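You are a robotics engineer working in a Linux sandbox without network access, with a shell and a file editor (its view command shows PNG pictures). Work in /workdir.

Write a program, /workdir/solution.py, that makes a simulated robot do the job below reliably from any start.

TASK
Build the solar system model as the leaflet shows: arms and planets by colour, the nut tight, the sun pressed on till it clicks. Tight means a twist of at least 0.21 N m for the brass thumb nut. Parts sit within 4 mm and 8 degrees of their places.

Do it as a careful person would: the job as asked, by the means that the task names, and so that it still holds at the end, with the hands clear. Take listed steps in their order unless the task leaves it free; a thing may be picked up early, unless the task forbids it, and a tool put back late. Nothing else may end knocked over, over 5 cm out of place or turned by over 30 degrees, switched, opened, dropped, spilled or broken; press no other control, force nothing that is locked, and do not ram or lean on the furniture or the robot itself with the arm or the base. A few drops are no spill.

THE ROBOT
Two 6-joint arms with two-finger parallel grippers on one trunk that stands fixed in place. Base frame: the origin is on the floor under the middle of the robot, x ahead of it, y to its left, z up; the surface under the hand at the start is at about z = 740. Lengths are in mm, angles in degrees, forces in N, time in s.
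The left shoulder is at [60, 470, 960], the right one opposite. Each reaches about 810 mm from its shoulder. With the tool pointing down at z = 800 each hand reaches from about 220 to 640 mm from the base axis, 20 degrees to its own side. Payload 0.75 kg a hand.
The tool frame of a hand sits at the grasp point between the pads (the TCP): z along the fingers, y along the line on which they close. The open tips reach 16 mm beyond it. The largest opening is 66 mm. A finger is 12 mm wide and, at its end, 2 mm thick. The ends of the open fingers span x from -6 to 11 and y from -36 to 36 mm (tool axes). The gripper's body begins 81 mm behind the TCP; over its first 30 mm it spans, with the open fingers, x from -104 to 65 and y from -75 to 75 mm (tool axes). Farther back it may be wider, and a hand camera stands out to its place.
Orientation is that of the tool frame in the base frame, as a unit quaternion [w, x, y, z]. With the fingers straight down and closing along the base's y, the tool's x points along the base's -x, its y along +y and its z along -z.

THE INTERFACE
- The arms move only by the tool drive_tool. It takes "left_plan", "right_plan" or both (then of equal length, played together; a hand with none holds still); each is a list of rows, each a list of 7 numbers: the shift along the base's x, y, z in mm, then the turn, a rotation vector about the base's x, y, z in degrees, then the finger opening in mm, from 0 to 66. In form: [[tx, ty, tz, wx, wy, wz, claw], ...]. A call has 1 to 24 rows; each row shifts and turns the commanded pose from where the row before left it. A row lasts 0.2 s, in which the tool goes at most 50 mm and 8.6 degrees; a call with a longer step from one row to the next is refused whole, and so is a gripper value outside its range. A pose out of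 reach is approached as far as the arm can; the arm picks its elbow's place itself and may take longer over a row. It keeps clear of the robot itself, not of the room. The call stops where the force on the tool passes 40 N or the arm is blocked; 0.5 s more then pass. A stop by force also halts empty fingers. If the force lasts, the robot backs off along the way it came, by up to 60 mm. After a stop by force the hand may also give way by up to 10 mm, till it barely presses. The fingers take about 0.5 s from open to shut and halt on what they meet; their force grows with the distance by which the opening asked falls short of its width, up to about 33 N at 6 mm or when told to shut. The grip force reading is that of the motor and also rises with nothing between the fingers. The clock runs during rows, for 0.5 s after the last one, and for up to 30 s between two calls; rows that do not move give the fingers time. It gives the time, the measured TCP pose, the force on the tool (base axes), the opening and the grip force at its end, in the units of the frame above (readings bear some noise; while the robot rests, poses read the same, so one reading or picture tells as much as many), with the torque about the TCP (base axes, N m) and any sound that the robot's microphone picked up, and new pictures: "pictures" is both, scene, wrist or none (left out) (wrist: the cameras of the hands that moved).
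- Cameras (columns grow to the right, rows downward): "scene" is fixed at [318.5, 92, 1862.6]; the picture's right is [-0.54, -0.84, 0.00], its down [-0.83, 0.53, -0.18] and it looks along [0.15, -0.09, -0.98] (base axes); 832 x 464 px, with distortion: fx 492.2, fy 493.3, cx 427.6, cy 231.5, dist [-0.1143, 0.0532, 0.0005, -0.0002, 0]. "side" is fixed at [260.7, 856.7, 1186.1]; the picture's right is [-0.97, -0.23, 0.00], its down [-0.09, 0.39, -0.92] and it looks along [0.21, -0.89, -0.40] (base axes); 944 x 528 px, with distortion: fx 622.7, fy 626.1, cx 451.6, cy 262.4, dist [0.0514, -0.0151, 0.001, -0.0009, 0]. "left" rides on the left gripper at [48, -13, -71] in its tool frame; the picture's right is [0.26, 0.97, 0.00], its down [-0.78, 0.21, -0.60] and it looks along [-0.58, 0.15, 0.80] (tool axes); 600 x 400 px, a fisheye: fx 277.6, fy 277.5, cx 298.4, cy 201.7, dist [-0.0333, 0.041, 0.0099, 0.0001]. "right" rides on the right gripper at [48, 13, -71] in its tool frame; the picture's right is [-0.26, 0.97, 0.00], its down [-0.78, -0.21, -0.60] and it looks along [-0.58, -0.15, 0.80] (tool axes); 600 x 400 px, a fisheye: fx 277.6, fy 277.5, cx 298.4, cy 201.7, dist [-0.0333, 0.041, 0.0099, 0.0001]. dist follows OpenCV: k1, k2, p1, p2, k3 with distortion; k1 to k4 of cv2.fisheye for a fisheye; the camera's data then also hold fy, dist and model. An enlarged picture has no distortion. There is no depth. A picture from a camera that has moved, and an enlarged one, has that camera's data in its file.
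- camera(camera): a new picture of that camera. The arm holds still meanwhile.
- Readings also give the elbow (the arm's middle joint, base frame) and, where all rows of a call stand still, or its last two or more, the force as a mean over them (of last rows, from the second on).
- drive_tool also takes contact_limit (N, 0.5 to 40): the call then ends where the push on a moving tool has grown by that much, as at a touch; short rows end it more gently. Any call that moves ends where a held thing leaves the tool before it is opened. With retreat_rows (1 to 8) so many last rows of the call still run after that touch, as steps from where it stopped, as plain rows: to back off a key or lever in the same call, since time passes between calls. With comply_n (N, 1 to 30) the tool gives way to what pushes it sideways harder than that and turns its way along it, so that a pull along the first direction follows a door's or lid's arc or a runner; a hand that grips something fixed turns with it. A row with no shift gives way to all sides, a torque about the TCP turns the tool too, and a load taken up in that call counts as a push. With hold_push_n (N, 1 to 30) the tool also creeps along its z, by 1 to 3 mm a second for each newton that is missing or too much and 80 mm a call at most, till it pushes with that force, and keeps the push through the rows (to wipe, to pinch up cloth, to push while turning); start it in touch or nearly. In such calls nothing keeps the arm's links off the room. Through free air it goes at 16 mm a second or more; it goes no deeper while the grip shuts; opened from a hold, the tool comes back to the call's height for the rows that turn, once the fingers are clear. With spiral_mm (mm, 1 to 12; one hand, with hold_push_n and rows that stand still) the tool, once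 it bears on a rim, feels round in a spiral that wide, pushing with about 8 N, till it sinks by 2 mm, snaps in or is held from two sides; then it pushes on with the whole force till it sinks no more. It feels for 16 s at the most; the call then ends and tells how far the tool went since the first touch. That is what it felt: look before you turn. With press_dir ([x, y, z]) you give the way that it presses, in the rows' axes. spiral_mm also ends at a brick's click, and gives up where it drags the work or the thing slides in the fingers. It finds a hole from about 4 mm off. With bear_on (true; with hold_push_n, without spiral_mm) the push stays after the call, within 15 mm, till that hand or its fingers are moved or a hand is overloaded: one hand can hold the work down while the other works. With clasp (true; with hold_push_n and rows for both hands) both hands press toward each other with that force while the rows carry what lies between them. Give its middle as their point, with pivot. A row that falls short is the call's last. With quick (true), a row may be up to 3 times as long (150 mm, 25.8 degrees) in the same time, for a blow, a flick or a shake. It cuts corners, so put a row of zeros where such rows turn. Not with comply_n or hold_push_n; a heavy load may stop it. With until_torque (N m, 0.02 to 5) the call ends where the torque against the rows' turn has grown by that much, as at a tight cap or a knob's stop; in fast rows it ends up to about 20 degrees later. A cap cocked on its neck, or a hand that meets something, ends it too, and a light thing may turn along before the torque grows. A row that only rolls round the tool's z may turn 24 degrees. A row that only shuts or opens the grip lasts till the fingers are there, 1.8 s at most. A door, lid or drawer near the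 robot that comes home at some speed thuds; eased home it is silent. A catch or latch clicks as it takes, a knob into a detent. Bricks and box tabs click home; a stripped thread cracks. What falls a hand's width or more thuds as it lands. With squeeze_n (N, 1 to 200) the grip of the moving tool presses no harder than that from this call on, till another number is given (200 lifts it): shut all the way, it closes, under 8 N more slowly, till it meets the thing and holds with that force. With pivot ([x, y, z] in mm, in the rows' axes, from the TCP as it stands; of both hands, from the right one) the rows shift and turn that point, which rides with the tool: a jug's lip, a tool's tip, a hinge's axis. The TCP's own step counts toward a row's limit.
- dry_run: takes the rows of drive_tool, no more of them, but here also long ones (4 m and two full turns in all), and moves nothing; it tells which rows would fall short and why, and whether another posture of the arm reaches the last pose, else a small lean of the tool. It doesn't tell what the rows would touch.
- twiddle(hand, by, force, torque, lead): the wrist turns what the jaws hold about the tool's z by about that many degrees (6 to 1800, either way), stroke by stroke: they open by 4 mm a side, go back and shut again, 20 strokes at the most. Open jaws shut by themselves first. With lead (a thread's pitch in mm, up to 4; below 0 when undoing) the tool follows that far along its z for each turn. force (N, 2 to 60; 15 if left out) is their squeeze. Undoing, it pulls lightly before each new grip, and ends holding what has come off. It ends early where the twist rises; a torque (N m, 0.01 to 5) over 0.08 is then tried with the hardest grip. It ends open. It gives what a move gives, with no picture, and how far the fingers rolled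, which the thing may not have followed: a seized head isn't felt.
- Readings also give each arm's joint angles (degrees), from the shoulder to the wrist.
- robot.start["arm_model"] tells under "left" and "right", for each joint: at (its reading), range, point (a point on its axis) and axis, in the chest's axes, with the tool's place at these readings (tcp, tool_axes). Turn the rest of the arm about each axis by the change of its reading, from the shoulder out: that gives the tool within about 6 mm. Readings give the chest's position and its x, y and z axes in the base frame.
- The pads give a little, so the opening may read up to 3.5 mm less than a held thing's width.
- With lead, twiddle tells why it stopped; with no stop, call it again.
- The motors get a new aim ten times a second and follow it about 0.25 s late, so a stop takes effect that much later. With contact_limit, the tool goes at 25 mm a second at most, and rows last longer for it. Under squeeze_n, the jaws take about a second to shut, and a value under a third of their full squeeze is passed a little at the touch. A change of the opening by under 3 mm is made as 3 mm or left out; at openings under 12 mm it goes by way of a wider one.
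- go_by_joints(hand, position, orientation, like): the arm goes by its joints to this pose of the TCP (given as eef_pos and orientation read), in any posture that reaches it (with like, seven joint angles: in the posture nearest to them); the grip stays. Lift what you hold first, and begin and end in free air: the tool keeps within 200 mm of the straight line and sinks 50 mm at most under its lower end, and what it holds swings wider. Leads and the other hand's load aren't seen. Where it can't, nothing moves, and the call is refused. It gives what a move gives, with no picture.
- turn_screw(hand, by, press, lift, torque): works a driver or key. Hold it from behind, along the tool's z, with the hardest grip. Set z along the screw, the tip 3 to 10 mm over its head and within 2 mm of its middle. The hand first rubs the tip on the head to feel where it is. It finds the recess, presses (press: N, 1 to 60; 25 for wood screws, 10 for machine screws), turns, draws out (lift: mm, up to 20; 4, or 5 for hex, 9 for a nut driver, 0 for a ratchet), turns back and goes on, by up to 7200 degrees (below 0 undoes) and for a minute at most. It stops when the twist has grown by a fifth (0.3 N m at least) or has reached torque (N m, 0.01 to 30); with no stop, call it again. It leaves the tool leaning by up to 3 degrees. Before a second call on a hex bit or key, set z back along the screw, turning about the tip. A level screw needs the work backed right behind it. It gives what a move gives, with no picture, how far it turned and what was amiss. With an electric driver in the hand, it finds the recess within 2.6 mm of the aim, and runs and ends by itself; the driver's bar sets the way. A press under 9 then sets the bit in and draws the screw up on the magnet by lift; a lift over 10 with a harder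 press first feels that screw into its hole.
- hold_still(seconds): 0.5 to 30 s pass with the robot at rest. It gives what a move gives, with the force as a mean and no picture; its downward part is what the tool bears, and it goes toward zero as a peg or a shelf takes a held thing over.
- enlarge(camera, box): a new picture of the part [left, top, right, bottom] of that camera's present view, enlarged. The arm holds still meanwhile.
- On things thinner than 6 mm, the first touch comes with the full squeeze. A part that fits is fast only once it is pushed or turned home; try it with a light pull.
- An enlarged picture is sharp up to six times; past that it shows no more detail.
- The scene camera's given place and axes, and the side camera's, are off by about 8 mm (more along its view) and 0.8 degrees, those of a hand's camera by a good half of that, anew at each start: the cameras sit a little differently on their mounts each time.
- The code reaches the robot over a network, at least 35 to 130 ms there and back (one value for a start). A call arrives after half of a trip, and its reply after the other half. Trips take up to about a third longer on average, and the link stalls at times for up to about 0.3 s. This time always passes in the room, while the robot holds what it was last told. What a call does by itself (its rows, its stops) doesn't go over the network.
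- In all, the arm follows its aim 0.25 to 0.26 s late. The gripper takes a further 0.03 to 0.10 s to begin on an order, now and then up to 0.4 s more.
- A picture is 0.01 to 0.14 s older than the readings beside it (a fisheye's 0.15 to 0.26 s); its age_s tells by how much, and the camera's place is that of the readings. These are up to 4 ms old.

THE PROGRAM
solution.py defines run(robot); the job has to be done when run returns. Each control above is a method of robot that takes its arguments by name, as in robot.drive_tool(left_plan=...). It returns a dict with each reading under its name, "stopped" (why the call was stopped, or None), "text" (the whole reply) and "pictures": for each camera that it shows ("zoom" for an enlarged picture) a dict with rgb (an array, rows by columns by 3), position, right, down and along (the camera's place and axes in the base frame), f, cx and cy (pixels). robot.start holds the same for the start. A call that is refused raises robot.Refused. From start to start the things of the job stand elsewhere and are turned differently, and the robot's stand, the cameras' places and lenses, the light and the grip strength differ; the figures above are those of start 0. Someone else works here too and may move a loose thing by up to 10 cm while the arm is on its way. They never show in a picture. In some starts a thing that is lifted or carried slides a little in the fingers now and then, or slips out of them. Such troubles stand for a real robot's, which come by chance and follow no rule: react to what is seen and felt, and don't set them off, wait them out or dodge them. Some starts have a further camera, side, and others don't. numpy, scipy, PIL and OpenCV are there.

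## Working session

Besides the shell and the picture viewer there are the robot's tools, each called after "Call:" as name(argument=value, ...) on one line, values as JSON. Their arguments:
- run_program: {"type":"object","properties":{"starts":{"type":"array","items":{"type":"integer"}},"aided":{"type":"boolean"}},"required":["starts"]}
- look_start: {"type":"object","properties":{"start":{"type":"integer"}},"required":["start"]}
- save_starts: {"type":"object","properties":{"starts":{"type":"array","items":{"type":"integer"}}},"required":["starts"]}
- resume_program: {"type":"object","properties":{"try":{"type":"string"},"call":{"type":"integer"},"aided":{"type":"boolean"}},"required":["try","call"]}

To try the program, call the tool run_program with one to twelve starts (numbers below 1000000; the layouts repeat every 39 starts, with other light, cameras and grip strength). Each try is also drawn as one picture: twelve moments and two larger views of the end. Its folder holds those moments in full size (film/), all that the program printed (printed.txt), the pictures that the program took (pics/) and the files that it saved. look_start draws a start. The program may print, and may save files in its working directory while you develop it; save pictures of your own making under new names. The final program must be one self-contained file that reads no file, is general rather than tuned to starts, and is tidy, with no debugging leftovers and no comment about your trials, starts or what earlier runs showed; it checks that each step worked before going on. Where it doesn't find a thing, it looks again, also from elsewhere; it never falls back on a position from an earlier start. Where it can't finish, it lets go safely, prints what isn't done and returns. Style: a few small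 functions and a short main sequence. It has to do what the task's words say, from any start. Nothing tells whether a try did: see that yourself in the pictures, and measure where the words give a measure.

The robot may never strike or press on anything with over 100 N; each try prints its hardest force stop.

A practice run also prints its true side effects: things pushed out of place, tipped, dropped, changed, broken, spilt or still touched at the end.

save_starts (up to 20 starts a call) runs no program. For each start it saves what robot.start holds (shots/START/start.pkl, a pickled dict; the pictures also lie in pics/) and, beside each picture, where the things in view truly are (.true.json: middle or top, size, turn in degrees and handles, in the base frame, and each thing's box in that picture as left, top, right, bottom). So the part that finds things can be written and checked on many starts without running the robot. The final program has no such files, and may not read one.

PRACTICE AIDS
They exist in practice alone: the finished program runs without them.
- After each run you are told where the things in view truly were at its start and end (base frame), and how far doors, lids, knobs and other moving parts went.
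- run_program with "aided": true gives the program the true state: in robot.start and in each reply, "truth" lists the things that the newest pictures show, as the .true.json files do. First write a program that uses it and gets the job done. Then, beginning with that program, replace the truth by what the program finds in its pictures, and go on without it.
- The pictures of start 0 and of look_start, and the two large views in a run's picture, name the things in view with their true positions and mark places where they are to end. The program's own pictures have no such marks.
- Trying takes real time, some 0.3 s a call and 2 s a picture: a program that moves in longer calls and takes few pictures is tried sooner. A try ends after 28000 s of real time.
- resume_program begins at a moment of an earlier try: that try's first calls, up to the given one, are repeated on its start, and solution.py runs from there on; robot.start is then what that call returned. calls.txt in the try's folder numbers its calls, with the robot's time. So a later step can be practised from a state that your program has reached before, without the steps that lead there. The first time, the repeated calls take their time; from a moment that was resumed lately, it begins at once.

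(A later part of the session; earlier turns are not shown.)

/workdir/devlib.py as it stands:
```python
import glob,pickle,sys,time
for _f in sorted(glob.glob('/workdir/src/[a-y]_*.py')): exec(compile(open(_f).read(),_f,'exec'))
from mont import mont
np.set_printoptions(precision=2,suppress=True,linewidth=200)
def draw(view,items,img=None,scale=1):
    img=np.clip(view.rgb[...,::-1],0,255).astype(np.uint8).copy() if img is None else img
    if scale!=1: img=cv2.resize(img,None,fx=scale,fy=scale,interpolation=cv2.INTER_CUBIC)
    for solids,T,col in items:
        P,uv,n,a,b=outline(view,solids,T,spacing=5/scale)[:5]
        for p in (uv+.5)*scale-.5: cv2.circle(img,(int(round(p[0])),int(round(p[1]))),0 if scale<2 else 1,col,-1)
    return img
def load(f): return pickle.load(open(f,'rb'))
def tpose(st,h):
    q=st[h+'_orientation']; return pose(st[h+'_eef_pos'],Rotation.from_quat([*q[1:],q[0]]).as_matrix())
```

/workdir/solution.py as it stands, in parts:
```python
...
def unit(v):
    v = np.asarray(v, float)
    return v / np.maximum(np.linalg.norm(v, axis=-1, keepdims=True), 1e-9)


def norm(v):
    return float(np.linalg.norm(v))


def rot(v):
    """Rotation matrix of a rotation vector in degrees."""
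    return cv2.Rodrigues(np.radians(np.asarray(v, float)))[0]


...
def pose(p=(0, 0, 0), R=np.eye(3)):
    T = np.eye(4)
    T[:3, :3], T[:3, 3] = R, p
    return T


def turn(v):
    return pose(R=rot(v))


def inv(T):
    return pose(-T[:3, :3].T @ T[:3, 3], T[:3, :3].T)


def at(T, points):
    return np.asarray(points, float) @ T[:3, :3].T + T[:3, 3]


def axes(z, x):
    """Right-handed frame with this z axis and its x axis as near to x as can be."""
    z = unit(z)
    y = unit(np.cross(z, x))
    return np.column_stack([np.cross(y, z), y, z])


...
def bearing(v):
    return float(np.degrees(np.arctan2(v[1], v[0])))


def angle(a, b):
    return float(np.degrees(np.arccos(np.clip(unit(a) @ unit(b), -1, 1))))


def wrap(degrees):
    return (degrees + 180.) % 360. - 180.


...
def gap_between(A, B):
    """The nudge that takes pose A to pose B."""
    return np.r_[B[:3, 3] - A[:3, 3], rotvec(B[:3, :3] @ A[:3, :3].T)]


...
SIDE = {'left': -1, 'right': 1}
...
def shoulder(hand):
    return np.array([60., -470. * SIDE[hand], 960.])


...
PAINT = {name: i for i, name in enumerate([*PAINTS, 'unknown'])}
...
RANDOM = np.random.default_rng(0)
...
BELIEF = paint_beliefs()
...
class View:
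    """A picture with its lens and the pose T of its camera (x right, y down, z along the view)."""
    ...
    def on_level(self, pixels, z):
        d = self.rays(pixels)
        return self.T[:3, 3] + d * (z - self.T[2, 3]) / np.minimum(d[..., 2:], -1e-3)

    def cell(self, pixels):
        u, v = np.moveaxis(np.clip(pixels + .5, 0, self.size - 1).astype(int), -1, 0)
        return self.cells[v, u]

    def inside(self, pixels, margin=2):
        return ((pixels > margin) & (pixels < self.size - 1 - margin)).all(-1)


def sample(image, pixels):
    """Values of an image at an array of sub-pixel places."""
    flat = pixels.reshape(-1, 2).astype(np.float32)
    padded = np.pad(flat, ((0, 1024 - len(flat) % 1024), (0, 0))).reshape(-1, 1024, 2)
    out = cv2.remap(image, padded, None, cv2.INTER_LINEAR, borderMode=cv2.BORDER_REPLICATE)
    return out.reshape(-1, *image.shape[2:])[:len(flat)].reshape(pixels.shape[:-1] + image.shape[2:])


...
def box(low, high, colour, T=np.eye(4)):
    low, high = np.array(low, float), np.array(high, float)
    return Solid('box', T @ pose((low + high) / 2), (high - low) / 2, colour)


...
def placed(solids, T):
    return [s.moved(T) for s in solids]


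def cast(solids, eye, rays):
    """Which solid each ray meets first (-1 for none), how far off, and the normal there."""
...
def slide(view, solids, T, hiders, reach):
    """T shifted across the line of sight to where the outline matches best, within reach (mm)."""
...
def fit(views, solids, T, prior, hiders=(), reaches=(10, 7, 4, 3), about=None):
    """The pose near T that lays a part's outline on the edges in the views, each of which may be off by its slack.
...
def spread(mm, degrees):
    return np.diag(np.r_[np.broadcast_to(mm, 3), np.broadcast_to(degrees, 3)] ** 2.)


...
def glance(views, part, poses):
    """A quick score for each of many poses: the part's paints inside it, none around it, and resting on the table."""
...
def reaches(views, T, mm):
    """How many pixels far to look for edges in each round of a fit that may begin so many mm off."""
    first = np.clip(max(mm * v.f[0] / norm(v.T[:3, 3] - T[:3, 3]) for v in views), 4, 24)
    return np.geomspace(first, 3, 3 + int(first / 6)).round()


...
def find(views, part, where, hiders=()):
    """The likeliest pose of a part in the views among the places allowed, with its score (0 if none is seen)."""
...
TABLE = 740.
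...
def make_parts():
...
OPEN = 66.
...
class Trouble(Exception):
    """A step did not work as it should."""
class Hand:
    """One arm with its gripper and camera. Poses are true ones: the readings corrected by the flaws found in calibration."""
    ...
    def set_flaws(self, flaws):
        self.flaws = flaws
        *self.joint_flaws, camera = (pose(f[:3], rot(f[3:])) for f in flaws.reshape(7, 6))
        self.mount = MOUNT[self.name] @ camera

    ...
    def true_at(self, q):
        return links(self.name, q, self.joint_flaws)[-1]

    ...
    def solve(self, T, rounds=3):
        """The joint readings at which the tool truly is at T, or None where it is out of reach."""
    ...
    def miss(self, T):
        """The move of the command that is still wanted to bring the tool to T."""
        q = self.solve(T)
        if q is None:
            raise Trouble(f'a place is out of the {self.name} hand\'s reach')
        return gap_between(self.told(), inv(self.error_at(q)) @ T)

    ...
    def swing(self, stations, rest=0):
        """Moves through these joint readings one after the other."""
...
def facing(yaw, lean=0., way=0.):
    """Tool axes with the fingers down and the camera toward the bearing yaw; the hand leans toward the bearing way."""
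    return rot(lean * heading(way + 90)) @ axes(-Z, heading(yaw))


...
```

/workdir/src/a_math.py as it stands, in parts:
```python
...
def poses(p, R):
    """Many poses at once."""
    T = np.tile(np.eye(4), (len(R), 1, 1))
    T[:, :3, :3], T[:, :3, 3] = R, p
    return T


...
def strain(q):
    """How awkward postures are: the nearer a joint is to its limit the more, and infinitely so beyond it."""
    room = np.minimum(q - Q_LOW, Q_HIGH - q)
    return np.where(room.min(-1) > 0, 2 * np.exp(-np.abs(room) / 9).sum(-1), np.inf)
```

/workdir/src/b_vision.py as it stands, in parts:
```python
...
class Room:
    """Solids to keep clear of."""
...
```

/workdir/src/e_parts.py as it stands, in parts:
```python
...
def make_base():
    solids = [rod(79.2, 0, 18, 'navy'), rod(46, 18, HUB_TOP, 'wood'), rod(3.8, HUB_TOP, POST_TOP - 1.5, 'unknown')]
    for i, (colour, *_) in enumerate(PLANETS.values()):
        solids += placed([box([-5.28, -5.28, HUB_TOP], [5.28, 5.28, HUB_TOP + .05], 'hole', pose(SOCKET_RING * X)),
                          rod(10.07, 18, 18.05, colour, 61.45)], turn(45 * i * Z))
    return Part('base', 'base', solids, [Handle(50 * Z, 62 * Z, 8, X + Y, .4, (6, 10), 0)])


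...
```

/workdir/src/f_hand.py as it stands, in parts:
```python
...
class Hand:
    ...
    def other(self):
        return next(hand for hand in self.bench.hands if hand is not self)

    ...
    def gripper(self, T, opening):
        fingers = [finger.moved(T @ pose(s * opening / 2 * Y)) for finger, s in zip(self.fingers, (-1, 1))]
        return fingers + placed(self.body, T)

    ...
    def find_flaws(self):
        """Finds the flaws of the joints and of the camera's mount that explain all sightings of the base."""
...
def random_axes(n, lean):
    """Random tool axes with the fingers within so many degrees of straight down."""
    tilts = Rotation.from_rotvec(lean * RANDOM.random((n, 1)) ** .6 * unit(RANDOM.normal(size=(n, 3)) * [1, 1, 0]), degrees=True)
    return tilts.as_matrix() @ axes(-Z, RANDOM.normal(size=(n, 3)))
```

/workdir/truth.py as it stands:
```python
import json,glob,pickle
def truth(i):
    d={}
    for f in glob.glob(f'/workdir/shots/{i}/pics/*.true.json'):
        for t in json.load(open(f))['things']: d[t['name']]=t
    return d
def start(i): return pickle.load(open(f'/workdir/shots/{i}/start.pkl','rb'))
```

View /workdir/tmp/m.png

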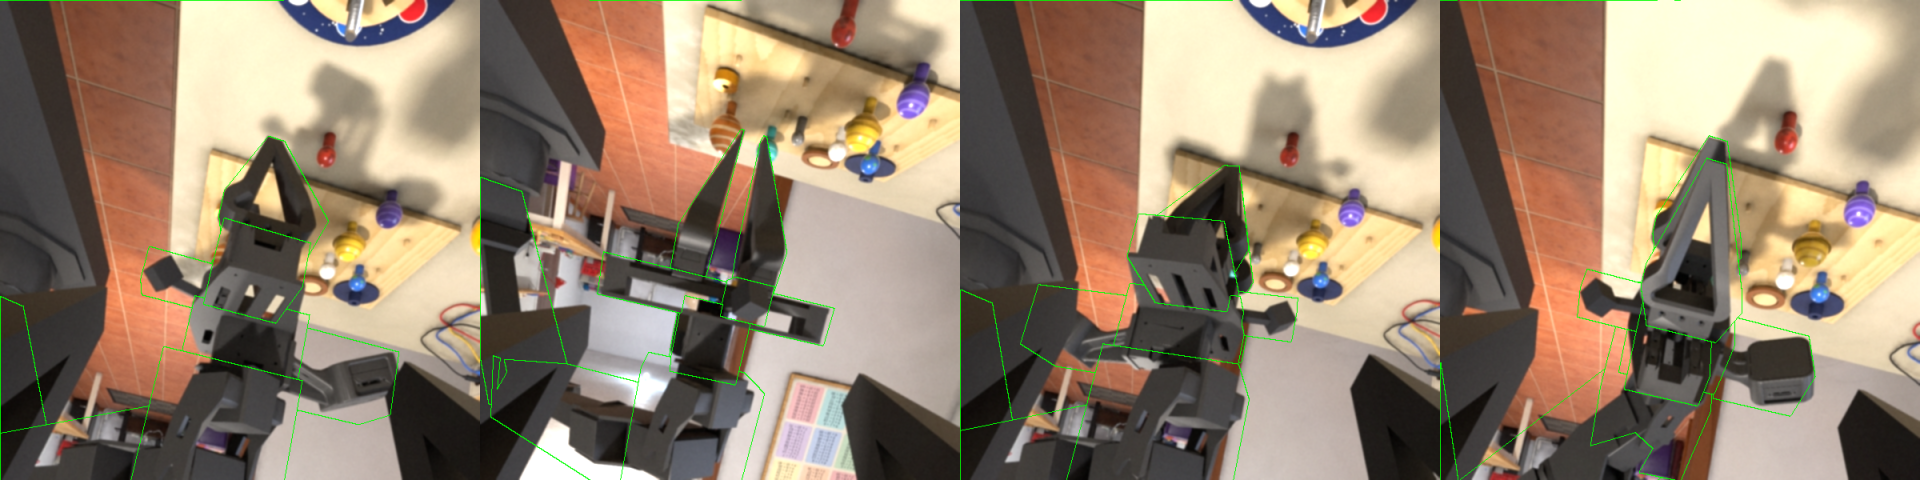

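```bash
cd /workdir; cat > src/g_bench.py <<'E'


# ---------------------------------------------------------------- the robot at its table
CLUTTER = TABLE + 30  # the boards with their rests and pegs stay below this level


class Bench:
    """The robot with its two hands, and all that is known of the parts on the table."""

    def __init__(self, robot):
        self.robot, self.readings = robot, robot.start
        self.hands = [Hand(self, name) for name in SIDE]
        self.parts = make_parts()
        self.base, self.edge = self.parts['base'], None

    def call(self, control, **arguments):
        reply = getattr(self.robot, control)(**arguments)
        if 'left_eef_pos' in reply:
            self.readings = reply
        return reply

    def solids(self, *but):
        return [s for part in self.parts.values() if part not in but and part.local is not None for s in placed(part.solids, part.T)]

    def walls(self):
        """The robot's own stand, and the back of the table, where the leaflet leans."""
        return [box([-300, -700, 0], [155, 700, 840], 'black'),
                box([0, -700, -50], [300, 700, 280], 'unknown', pose([self.edge + 430, 0, TABLE], rot(30 * Y)))]

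    def room(self, hand):
        """All that a hand has to keep clear of on its way."""
        clutter = box([self.edge, -700, 0], [1000, 700, CLUTTER], 'unknown')
        return Room(self.solids(hand.held) + self.walls() + hand.other.solids() + [clutter])

    def on_table(self, places):
        return (places[:, 0] > self.edge - 30) & (places[:, 0] < self.edge + 450) & (np.abs(places[:, 1]) < 640)
E
cat > src/h_plan.py <<'E'


# ---------------------------------------------------------------- planning ways
MARGIN = 22.


def clearance(hand, room, T, q, far=MARGIN):
    """How far the hand, with what it holds, keeps from the room's solids at a tool pose."""
    points, radii = hand.skin(T, q, hand.held.grasp.width if hand.held else hand.opening)
    if hand.held:
        points, radii = np.vstack([points, at(T @ hand.held.local, hand.held.skin)]), np.r_[radii, np.ones(len(hand.held.skin))]
    return room.clearance(points, radii, far)


def way_is_free(hand, room, stations, ends):
    """Whether a way through joint readings keeps the margin, which may shrink toward the clearances at its two ends."""
    way = [stations[0]]
    for a, b in zip(stations, stations[1:]):
        way += list(np.linspace(a, b, int(np.abs(b - a) @ [10, 10, 8, 3, 3, 2] / 35) + 2)[1:])
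    for i in RANDOM.permutation(len(way)):
        needed = min(MARGIN, *(end - 2 + np.abs(way[i] - way[k]) @ [1.5, 1.5, 1, .3, .3, .2] for end, k in zip(ends, (0, -1))))
        if clearance(hand, room, hand.true_at(way[i]), way[i]) < needed:
            return False
    return True


def find_way(hand, goal):
    """The shortest of many ways that rise, cross over and come down to the goal's joint readings, if any is free."""
    room, start, lift = hand.bench.room(hand), hand.joints(), np.array([0, -1., 0, 0, 0, 0])
    ends = [clearance(hand, room, hand.true_at(q), q) for q in (start, goal)]
    ways = [[start, start + a * lift, goal + b * lift, goal] for a in (0, 3, 7, 12, 20) for b in (0, 3, 7, 12, 20)]
    for way in ways * 4:
        via = (way[1] + way[2]) / 2 + RANDOM.normal(0, 1, 6) * [14, 10, 20, 15, 15, 30] + [0, -12, 12, 0, 0, 0]
        ways += [[*way[:2], via, *way[2:]]] * bool(np.isfinite(strain(via)))
    ways.sort(key=lambda way: np.linalg.norm(np.diff(way, axis=0) * [1, 1, 1, .4, .4, .3], axis=1).sum())
    return next((way[1:] for way in ways if way_is_free(hand, room, way, ends)), None)


def travel(hand, T, rest=0):
    """Takes the hand to about the pose T by a free way; the other hand is parked where it bars all ways."""
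    way = find_way(hand, hand.solve(T))
    if way is None and not hand.other.held:
        hand.other.swing(find_way(hand.other, hand.other.solve(parking(hand.other))) or [])
        way = find_way(hand, hand.solve(T))
    if way is None or hand.swing(way, rest)['stopped']:
        raise Trouble(f'the {hand.name} hand has no free way')


def parking(hand):
    return pose([230, -480 * hand.side, 1060], facing(180 - 20 * hand.side))


def vantage(hand, points, hiders, wish, span=(140, 260), margin=MARGIN, n=2500):
    """A tool pose from which the hand's camera sees the points. wish gives the cost of lines of sight and postures."""
    target, room = points.mean(0), hand.bench.room(hand)
    R, distance = random_axes(n, 75), RANDOM.uniform(*span, (n, 1))
    off_axis = RANDOM.uniform(np.clip(np.linalg.norm(points - target, axis=1).max() / distance, .28, .7), .8)
    sights = np.einsum('nij,nj->ni', R, np.cos(off_axis) * Z - np.sin(off_axis) * unit(hand.mount[:3, 3] * [1, 1, 0]))
    eyes = target - distance * sights
    tools = poses(eyes - R @ hand.mount[:3, 3], R)
    q = hand.solve(tools)
    costs = strain(q) + wish(sights, q) + distance[:, 0] / 150 + np.abs(q - hand.joints()).max(1) / 250
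    best, least = None, np.inf
    for i in np.argsort(costs)[:500]:
        if costs[i] < least and clearance(hand, room, tools[i], q[i], margin) >= margin:
            depth = cast(hiders + hand.gripper(tools[i], hand.opening)[:2], eyes[i], unit(points - eyes[i]))[1]
            cost = costs[i] + 4 * np.mean(depth < np.linalg.norm(points - eyes[i], axis=1))
            best, least = (tools[i], cost) if cost < least else (best, least)
    if best is None:
        raise Trouble(f'the {hand.name} hand finds no place to look from')
    return best


# ---------------------------------------------------------------- planning grasps
Grasp = namedtuple('Grasp', 'G point width cost')  # the tool's pose in the part's frame, and the point between the pads
Hold = namedtuple('Hold', 'cost hand grasp T opening')  # a grasp that works with the part at pose T


def grasps(hand, part, n=700):
    """Random grasps at the part's handles in which the fingers touch it nowhere else."""
    if part.grasps is None:
        part.grasps, own = [], Room(part.solids)
        for i in range(n):
            handle = part.handles[i % len(part.handles)]
            point, depth = handle.start + RANDOM.random() * (handle.end - handle.start), RANDOM.uniform(*handle.depths)
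            y = unit(RANDOM.normal(size=3) * handle.closing)
            R = axes(np.cross(y, np.cross(RANDOM.normal(0, handle.lean, 3) - Z, y)), y) @ rot(-90 * Z)
            G = pose(point - R @ [.17 * depth + .3, 0, depth], R)
            if own.clearance(at(G, hand.points + (handle.width + 3) * hand.travel), hand.radii[:len(hand.points)], 3) > .9:
                part.grasps.append(Grasp(G, point, handle.width, handle.cost + (depth - handle.depths[0]) / 6))
    return part.grasps


def holds(hand, choices, places, extra, room, plays, floor):
    """For each grasp, the hold at the best of the part's places at which the hand gets to it and away again.
    extra is the cost of each place, plays are the gaps beside the part to try, floor gives the fingers' lowest level."""
    tools = places[None] @ np.array([grasp.G for grasp in choices])[:, None]
    q = hand.solve(tools)
    costs = strain(q) + strain(hand.solve(pose(45 * Z) @ tools)) + strain(hand.solve(tools @ pose(-45 * Z)))
    costs = costs / 3 + extra + (angle(tools[..., :3, 2], -Z) / 45) ** 2
    found = []
    for grasp, cost, tool, joints in zip(choices, costs, tools, q):
        best = Hold(np.inf, hand, grasp, None, None)
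        for k, play in [(k, play) for k in np.argsort(cost + RANDOM.random(len(cost)) / 4)[:3] for play in plays]:
            opening, tight = min(grasp.width + 2 * play, OPEN), .12 * (plays[0] - play)
            if cost[k] + tight < best.cost - .2:
                points, radii = hand.skin(tool[k], joints[k], opening)
                spare = (points[:, 2] - 2 * np.minimum(radii, 10)).min() - floor(grasp)
                gap = min(room.clearance(points - back * tool[k][:3, 2], radii, 8) for back in (0, 15, 40)) if spare > .3 else 0
                total = cost[k] + tight + 3 / max(gap, .1) + .5 / (max(spare, 0) + .5) + grasp.cost
                best = Hold(total, hand, grasp, places[k], opening) if gap > .8 and total < best.cost else best
        found.append(best)
    return found


def pick_holds(hand, part):
    """The holds by which a hand can take a part from where it rests. An arm may be gripped a little askew."""
    skin, bench = at(part.T, part.skin), hand.bench
    skews = np.array([0, -12, 12, -24, 24] if part.kind == 'arm' else [0])
    places = np.array([part.T @ pose(part.middle) @ turn(skew * X) @ pose(-part.middle) for skew in skews])

    def floor(grasp):
        return skin[np.linalg.norm((skin - at(part.T, grasp.point))[:, :2], axis=1) < 8 + grasp.width / 2, 2].min() - .5

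    return holds(hand, grasps(hand, part), places, np.abs(skews) / 8, Room(bench.solids(part) + bench.walls()), (9, 5), floor)


def seat_holds(hand, part, choices):
    """The holds by which a hand can bring a part to its seat and let go of it there."""
    places = np.array([part.goal @ turn(way * Z) for way in ([0] if part.kind == 'arm' else range(0, 360, 15))])
    room = Room(hand.bench.solids(part) + hand.bench.walls())
    found = holds(hand, choices, places, 0., room, (5, 3), lambda grasp: TABLE + 12)
    return [hold._replace(cost=hold.cost + (norm(hold.grasp.point[:2]) / 22) ** 2) for hold in found]


def hands_apart(a, b):
    """How far two grippers at the same part keep from each other, also while either comes or goes."""
    gaps = []
    for mover, holder in ((a, b), (b, a)):
        room, hand = Room(holder.hand.gripper(holder.grasp.G, holder.grasp.width)), mover.hand
        points = hand.points + min(mover.grasp.width + 12, OPEN) * hand.travel
        for back in (0, 25):
            gaps.append(room.clearance(at(mover.grasp.G, points - back * Z), hand.radii[:len(points)], 10))
            if gaps[-1] < 3:
                return gaps[-1]
    return min(gaps)


def meeting(give, take, n=6000):
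    """A pose of the part in the air at which both hands can hold it, or None."""
    bench, R = give.hand.bench, random_axes(n, 70)
    tools = poses(RANDOM.uniform([bench.edge + 70, -150, 880], [bench.edge + 260, 150, 960], (n, 3)), R)
    places, costs = tools @ inv(give.grasp.G), (tools[:, 2, 3] - 880) / 100
    for hold in (give, take):
        for back in (0, 60):
            costs = costs + strain(hold.hand.solve(places @ hold.grasp.G @ pose(-back * Z))) / 2
        costs = costs + (angle((places @ hold.grasp.G)[:, :3, 2], -Z) / 60) ** 4
    fixed = bench.solids(*(hand.held for hand in bench.hands)) + bench.walls()
    for i in np.argsort(costs)[:40]:
        if costs[i] < 5 and all(clear_of(hold, places[i], Room(fixed), MARGIN + 3) for hold in (give, take)) and \
                clear_of(take, places[i], Room(give.hand.solids(tools[i], give.grasp.width)[-3:]), 15):
            return places[i]


def clear_of(hold, T, room, margin):
    tool = T @ hold.grasp.G
    return room.clearance(*hold.hand.skin(tool, hold.hand.solve(tool), hold.opening), margin) >= margin


def best_pair(gives, takes, limit):
    """The cheapest two holds, below a cost, by which one hand can pass the part to the other."""
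    gives, takes = ([hold for hold in found if hold.cost < limit] for found in (gives, takes))
    pairs = sorted(((a.cost + b.cost, a, b) for a in gives for b in takes), key=lambda pair: pair[0])
    best = (limit, None, None)
    for cost, a, b in [pairs[int(i)] for i in np.unique(np.geomspace(1, len(pairs) + .5, 4000).astype(int)) - 1] if pairs else []:
        if cost < best[0] - .8:
            gap = hands_apart(a, b)
            if gap >= 3 and cost + 8 / gap < best[0] - .1 and meeting(a, b) is not None:
                best = (cost + 8 / gap, a, b)
    return best


def plan(bench, part):
    """The hold by which to pick a part up, and the hold by which to seat it: the same grasp, or one of the other hand."""
    picks = {hand: pick_holds(hand, part) for hand in bench.hands}
    seats = {hand: seat_holds(hand, part, grasps(hand, part)) for hand in bench.hands}
    best = min(((a.cost + b.cost - a.grasp.cost, a, b) for hand in bench.hands for a, b in zip(picks[hand], seats[hand])),
               key=lambda way: way[0])
    for hand in bench.hands:
        cost, a, b = best_pair(picks[hand], seats[hand.other], min(best[0] - 2, 30))
        best = (cost + 2, a, b) if a else best
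    if best[0] == np.inf:
        raise Trouble(f'no hand can bring the {part.name} to its place')
    return best[1:]
E
cat > src/i_look.py <<'E'


# ---------------------------------------------------------------- looking
def table_edge(view):
    """How far ahead the table begins: where the picture changes most from the floor's colour to a brighter one."""
    x, y = np.meshgrid(np.arange(170., 400), np.arange(-450., 450, 15))
    pixels = view.pixels(np.stack([x, y, 0 * x + TABLE], -1))
    blue = np.log(sample(view.rgb, pixels)[..., 2] + 6)
    rise = (blue[:, 8:] - blue[:, :-8]) * BELIEF[PAINT['floor'], view.cell(pixels[:, :-8])] * view.inside(pixels[:, 8:])
    return x[0, 4:-4][rise.mean(0).argmax()]


def overview(bench):
    """Parks both hands and takes enlarged views of the table from above."""
    for hand in bench.hands:
        if norm(hand.miss(parking(hand))) > 40:
            travel(hand, parking(hand))
    whole = View(bench.call('camera', camera='scene')['pictures']['scene'])
    bench.edge, tiles = table_edge(whole), []
    for y in (310, -10, -330):
        middle = whole.pixels([bench.edge + 210, y, TABLE])
        frame = np.clip([middle - 140, middle + 140], 0, whole.size - 1).astype(int)
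        tiles.append(View(bench.call('enlarge', camera='scene', box=frame.ravel().tolist())['pictures']['zoom'], whole.cast))
    return tiles


def find_from_above(bench, tiles, part):
    """Notes where the part shows best in the overview; returns the score."""
    model = [s for other in bench.parts.values() if other.carrier or other is bench.base and other is not part
             for s in placed(other.solids, other.T)]
    T, score = max((find([tile], part, bench.on_table, model) for tile in tiles), key=lambda found: found[1])
    part.put(T)
    return score


def upright(T):
    return pose([*T[:2, 3], TABLE], rot(bearing(T[:3, 0]) * Z))


def find_base(view, base, hiders=()):
    """The base's pose from one view of all of it, and the share of its outline that is seen."""
    navy = np.argwhere(BELIEF[PAINT['navy']][view.cells[::3, ::3]] > .5)[:, ::-1] * 3
    places = view.on_level(navy, TABLE + 18)
    if len(places) < 50:
        return None, 0.
    middles = RANDOM.choice(places, 1500) + 62 * unit(RANDOM.normal(size=(1500, 3)) * [1, 1, 0])
    middle = middles[(np.abs(cdist(middles, RANDOM.choice(places, 1500)) - 63) < 16).sum(1).argmax()]
    guesses = upright(pose(middle)) @ base.spins
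    T = fit([view], base.solids[:2], guesses[0], spread([8, 8, .1], .1), hiders, reaches([view], guesses[0], 10))[0]
    guesses = upright(T) @ base.spins
    T = guesses[glance([view], base, guesses).argmax()]
    T, _, share, _ = fit([view], base.solids, T, spread([3, 3, .1], [.1, .1, 4]), hiders, reaches([view], T, 4))
    return upright(T), share


def sight_base(view, base, reach):
    """The base's pose as a view shows it, its covariance and the share of its outline seen."""
    hiders = []
    T = slide(view, base.solids, base.T, hiders, reach)[0] if reach > 4 else base.T
    return fit([view], base.solids, T, spread(10, 4), hiders, (14, 10, 7, 4, 3))[:3]


def calibrate(hand):
    """Looks at the base in many postures, and finds the arm's flaws from where it shows."""
    base = hand.bench.base
    for _ in range(24):
        known = np.array([sighting[0].joints for sighting in hand.sightings] or [hand.joints() + 90])
        rough = len(hand.sightings) < 2

        def wish(sights, q):
            return 2 * (angle(sights, -Z) > 58) - cdist(q * [4, 3, 2, 1, 1, .6], known * [4, 3, 2, 1, 1, .6]).min(1) / 25

        travel(hand, vantage(hand, at(base.T, base.core), [], wish, (190, 380), 90 if rough else 45), rest=3)
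        view = hand.picture(at(base.T, 30 * Z), 135 if rough else 100)
        T, covariance, share = sight_base(view, base, 60 if rough else 20)
        note('calibrate', hand.name, share, gap_between(base.T, T))
        if share > .45:
            hand.cast = view.cast
            hand.sightings.append((view, inv(view.T) @ T, base.T, np.linalg.inv(np.linalg.cholesky(covariance + spread(.2, .08)))))
            misfits = hand.find_flaws()
            if len(misfits) >= 12:
                note('misfits', misfits)
                return
    raise Trouble(f'the {hand.name} camera does not make out the base')


def look(hand, part, earlier=(), T=None, span=(140, 240)):
    """A view of a part from a side that differs from those of the earlier views."""
    bench, T = hand.bench, part.T if T is None else T
    points = at(T, part.core)
    lines = [unit(points.mean(0) - view.T[:3, 3]) for view in earlier]

    def wish(sights, q):
        along = np.abs(sights @ T[:3, 0]) if part.kind == 'arm' else 0
        return ((angle(sights, -Z) - 42) / 22) ** 2 + along + sum(2.5 * np.exp(-(angle(sights, line) / 40) ** 2) for line in lines)

    travel(hand, vantage(hand, points, bench.solids(part) + hand.other.solids(), wish, span), rest=3)
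    return hand.picture(at(T, part.middle), part.size + 22)


def locate(bench, part):
    """Makes out a loose part's pose with the camera of the nearer hand. Returns the views that show it."""
    hand, views = min(bench.hands, key=lambda hand: norm(shoulder(hand.name) - part.centre)), []
    hiders, centre = bench.solids(part), part.centre
    for count in range(1, 5):
        views.append(look(hand, part, views))
        if count > 1:
            T, score = find(views[-3:], part, lambda places: np.linalg.norm(places - centre, axis=1) < part.size + 45, hiders)
            note('locate', part.name, count, score, None if T is None else gap_between(part.T, T))
            if score > .2:
                part.put(T)
            if score > .42 - .04 * count:
                return views[-3:]
    raise Trouble(f'the {part.name} is not where it was')
E
cat > dev.py <<'E'


# ---------------------------------------------------------------- dev
import sys, pickle, time, os, traceback
np.set_printoptions(precision=1,suppress=True,linewidth=200)
LOG=None; BENCH=None; T0=time.time(); NV=[0]
def fmt(x):
    if isinstance(x,(float,np.floating)): return '%.2f'%x
    return str(x)
def note(*a):
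    global LOG
    LOG=LOG or open('log.txt','w',buffering=1)
    LOG.write('[%d c%d t%.0f] '%(time.time()-T0,getattr(BENCH,'calls',0),BENCH.readings['time'] if BENCH else 0)+' '.join(map(fmt,a))+'\n')
_call=Bench.call
def call(self,control,**k):
    self.calls=getattr(self,'calls',0)+1
    r=_call(self,control,**k); t=r.get('text','')
    odd=[l for l in t.split('\n') if l and not l.startswith(('time','left','right','chest'))]
    if control not in('enlarge','camera') and (r.get('stopped') or odd): note('REPLY',control,r.get('stopped'),' | '.join(odd)[:330])
    return r
Bench.call=call
_picture=Hand.picture
def picture(self,*a):
    v=_picture(self,*a); v.n=NV[0]; NV[0]+=1
    d=dict(v.__dict__); d['rgb']=np.clip(v.rgb+.5,0,255).astype(np.uint8); d.pop('cells'); d['hiders']=[s.__dict__ for s in v.hiders]
    d['parts']={n:p.T for n,p in BENCH.parts.items() if p.local is not None}; d['hand']=self.name; d['tools']={h.name:h.T for h in BENCH.hands}
    d['rgb']=cv2.imencode('.jpg',d['rgb'][...,::-1],[1,95])[1]
    pickle.dump(d,open(f'v{v.n:03d}.pkl','wb')); note('pic',v.n,self.name); return v
Hand.picture=picture
def save(b,tag):
    name=lambda c:None if c is None else c.name
    pickle.dump(dict(edge=b.edge,hands={h.name:(h.flaws,h.cast,h.opening,name(h.held)) for h in b.hands},
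        parts={n:(name(p.carrier),p.local,tuple(p.grasp) if getattr(p,'grasp',None) else None) for n,p in b.parts.items()}),open(f'state_{tag}.pkl','wb')); note('STATE',tag)
def restore(b,f):
    d=pickle.load(open(f,'rb')); b.edge=d['edge']; al={**b.parts,**{h.name:h for h in b.hands},None:None}
    for h in b.hands: fl,h.cast,h.opening,held=d['hands'][h.name]; h.set_flaws(fl); h.held=al[held]
    for n,(c,l,g) in d['parts'].items(): p=b.parts[n]; p.carrier,p.local,p.grasp=al[c],l,Grasp(*g) if g else None
def run(robot):
    global BENCH
    BENCH=Bench(robot)
    try: experiment(BENCH)
    except Exception: note(traceback.format_exc()); print(traceback.format_exc()[-400:])
E
cat > x1.py <<'E'
def experiment(b):
    for h in b.hands: h.swing([h.solve(parking(h))])
    tiles=overview(b); note('edge',b.edge)
    T,share=find_base(tiles[1],b.base); b.base.put(T); note('base',share,T[:3,3],bearing(T[:3,0]))
    for p in b.parts.values():
        if p is not b.base:
            s=find_from_above(b,tiles,p); note(p.name,s,None if p.T is None else (p.centre,int(angle(p.T[:3,2],Z))))
    save(b,'survey')
    for h in b.hands:
        calibrate(h); travel(h,parking(h)); note(h.flaws.reshape(7,6))
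    save(b,'cal')
    for p in b.parts.values():
        if p is not b.base and p.T is not None:
            try: locate(b,p); note(p.name,p.centre,int(angle(p.T[:3,2],Z)))
            except Trouble as e: note(e)
    save(b,'all')
E
cat > mk <<'E'
#!/bin/bash
cd /workdir; cat src/[a-y]_*.py dev.py $1 > solution.py; python3 -m py_compile solution.py
E
chmod +x mk; ./mk x1.py
cat > t18.py <<'E'
from devlib import *
from truth import *
b=make_base()
for i in range(39):
    v=View(start(i)['pictures']['scene']); t=truth(i)['solar system base']; print(i,table_edge(v),end='; ')
for st in (3,22,27,5):
    p=load(f'runs/008_start{st}/p002.pkl'); t0=time.time(); T,s=find_base(View(p),b); t=truth(st)['solar system base']; print(s,T[:3,3],bearing(T[:3,0]),t['centre'],wrap(t['yaw']-157.5),time.time()-t0)
E
./py t18.py
```

```text
0 285.0; 1 291.0; 2 316.0; 3 270.0; 4 277.0; 5 274.0; 6 273.0; 7 272.0; 8 242.0; 9 230.0; 10 264.0; 11 282.0; 12 259.0; 13 234.0; 14 251.0; 15 256.0; 16 283.0; 17 280.0; 18 241.0; 19 280.0; 20 274.0; 21 220.0; 22 272.0; 23 284.0; 24 228.0; 25 228.0; 26 281.0; 27 228.0; 28 222.0; 29 271.0; 30 268.0; 31 215.0; 32 257.0; 33 215.0; 34 232.0; 35 232.0; 36 256.0; 37 227.0; 38 221.0; 0.7700604169870255 [388.87  17.99 740.  ] -171.47884879914017 [402.0, 4.0, 794.0] -172.5 0.07489514350891113
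0.761608292392722 [412.79 -44.94 740.  ] -174.69072448390372 [417.0, -29.0, 794.0] -175.5 0.07389640808105469
0.746708162714446 [501.85 -58.95 740.  ] 175.45453346002978 [498.0, -31.0, 794.0] 175.5 0.07141780853271484
0.8113829702069899 [527.64   2.41 740.  ] 150.36175687283006 [532.0, 4.0, 794.0] 150.5 0.07121992111206055
```

Call:
run_program(starts=[0,3])

```text
start 0: the program ran to its end; ended at 499 s after 198 calls; force stops 0; side effects: none; picture: runs/010_start0/film.png
truly, at the start (base frame, mm): solar system base middle [408.0, -4.0, 794.0], turned -12.0 degrees; mercury arm middle [385.0, 331.0, 757.0], turned 60.0 degrees; venus arm middle [600.0, 331.0, 757.0], turned 154.0 degrees; earth arm middle [323.0, 190.0, 757.0], turned 147.0 degrees; mars arm middle [507.0, 186.0, 771.0], turned -91.0 degrees; jupiter arm middle [489.0, 384.0, 758.0], turned -72.0 degrees; saturn arm middle [338.0, 341.0, 757.0], turned 114.0 degrees; uranus arm middle [584.0, 209.0, 771.0], turned -91.0 degrees; neptune arm middle [475.0, 147.0, 757.0], turned 147.0 degrees; mercury ball middle [470.0, -395.0, 767.0], turned 96.0 degrees; venus ball middle [526.0, -388.0, 770.0], turned -40.0 degrees; earth ball middle [578.0, -396.0, 771.0], turned 106.0 degrees; mars ball middle [449.0, -193.0, 758.0], turned 93.0 degrees; jupiter ball middle [375.0, -414.0, 781.0], turned 78.0 degrees; saturn ball middle [526.0, -305.0, 777.0], turned 160.0 degrees; uranus ball middle [440.0, -449.0, 774.0], turned -6.0 degrees
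truly, at the end (base frame, mm): solar system base middle [408.0, -4.0, 794.0], turned -12.0 degrees; mercury arm middle [385.0, 331.0, 757.0], turned 60.0 degrees; venus arm middle [600.0, 331.0, 757.0], turned 154.0 degrees; earth arm middle [323.0, 190.0, 757.0], turned 147.0 degrees; mars arm middle [507.0, 186.0, 771.0], turned -91.0 degrees; jupiter arm middle [489.0, 384.0, 758.0], turned -72.0 degrees; saturn arm middle [338.0, 341.0, 757.0], turned 114.0 degrees; uranus arm middle [584.0, 209.0, 771.0], turned -91.0 degrees; neptune arm middle [475.0, 147.0, 757.0], turned 147.0 degrees; mercury ball middle [470.0, -395.0, 767.0], turned 96.0 degrees; venus ball middle [526.0, -388.0, 770.0], turned -40.0 degrees; earth ball middle [578.0, -396.0, 771.0], turned 106.0 degrees; mars ball middle [489.0, -211.0, 749.0], turned 72.0 degrees; jupiter ball middle [375.0, -414.0, 781.0], turned 78.0 degrees; saturn ball middle [526.0, -305.0, 777.0], turned 160.0 degrees; uranus ball middle [440.0, -449.0, 774.0], turned -6.0 degrees

start 3: the program ran to its end; ended at 494 s after 194 calls; force stops 0; side effects: solar jupiter on the floor; picture: runs/010_start3/film.png
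truly, at the start (base frame, mm): solar system base middle [402.0, 4.0, 794.0], turned -15.0 degrees; mercury arm middle [431.0, 462.0, 758.0], turned -15.0 degrees; venus arm middle [601.0, 437.0, 771.0], turned -83.0 degrees; earth arm middle [357.0, 249.0, 757.0], turned 98.0 degrees; mars arm middle [545.0, 268.0, 771.0], turned -83.0 degrees; jupiter arm middle [521.0, 401.0, 757.0], turned 62.0 degrees; saturn arm middle [330.0, 432.0, 757.0], turned -110.0 degrees; uranus arm middle [618.0, 301.0, 771.0], turned -83.0 degrees; neptune arm middle [418.0, 304.0, 757.0], turned 2.0 degrees; mercury ball middle [473.0, -310.0, 767.0], turned 118.0 degrees; venus ball middle [491.0, -263.0, 770.0], turned 3.0 degrees; earth ball middle [605.0, -288.0, 771.0], turned 10.0 degrees; mars ball middle [416.0, -132.0, 758.0], turned -62.0 degrees; jupiter ball middle [365.0, -268.0, 781.0], turned -77.0 degrees; saturn ball middle [544.0, -94.0, 766.0], turned 10.0 degrees; uranus ball middle [447.0, -371.0, 774.0], turned -150.0 degrees
truly, at the end (base frame, mm): solar system base middle [402.0, 4.0, 794.0], turned -15.0 degrees; mercury arm middle [431.0, 462.0, 758.0], turned -15.0 degrees; venus arm middle [601.0, 437.0, 771.0], turned -83.0 degrees; earth arm middle [357.0, 249.0, 757.0], turned 98.0 degrees; mars arm middle [545.0, 268.0, 771.0], turned -83.0 degrees; jupiter arm middle [521.0, 401.0, 757.0], turned 62.0 degrees; saturn arm middle [330.0, 432.0, 757.0], turned -110.0 degrees; uranus arm middle [618.0, 301.0, 771.0], turned -83.0 degrees; neptune arm middle [418.0, 304.0, 757.0], turned 2.0 degrees; mercury ball middle [473.0, -310.0, 767.0], turned 118.0 degrees; venus ball middle [491.0, -263.0, 770.0], turned 3.0 degrees; earth ball middle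 [605.0, -288.0, 771.0], turned 10.0 degrees; mars ball middle [416.0, -132.0, 758.0], turned -62.0 degrees; jupiter ball middle [-768.0, -368.0, 20.0], turned -160.0 degrees; saturn ball middle [544.0, -94.0, 766.0], turned 10.0 degrees; uranus ball middle [447.0, -371.0, 774.0], turned -150.0 degrees
```

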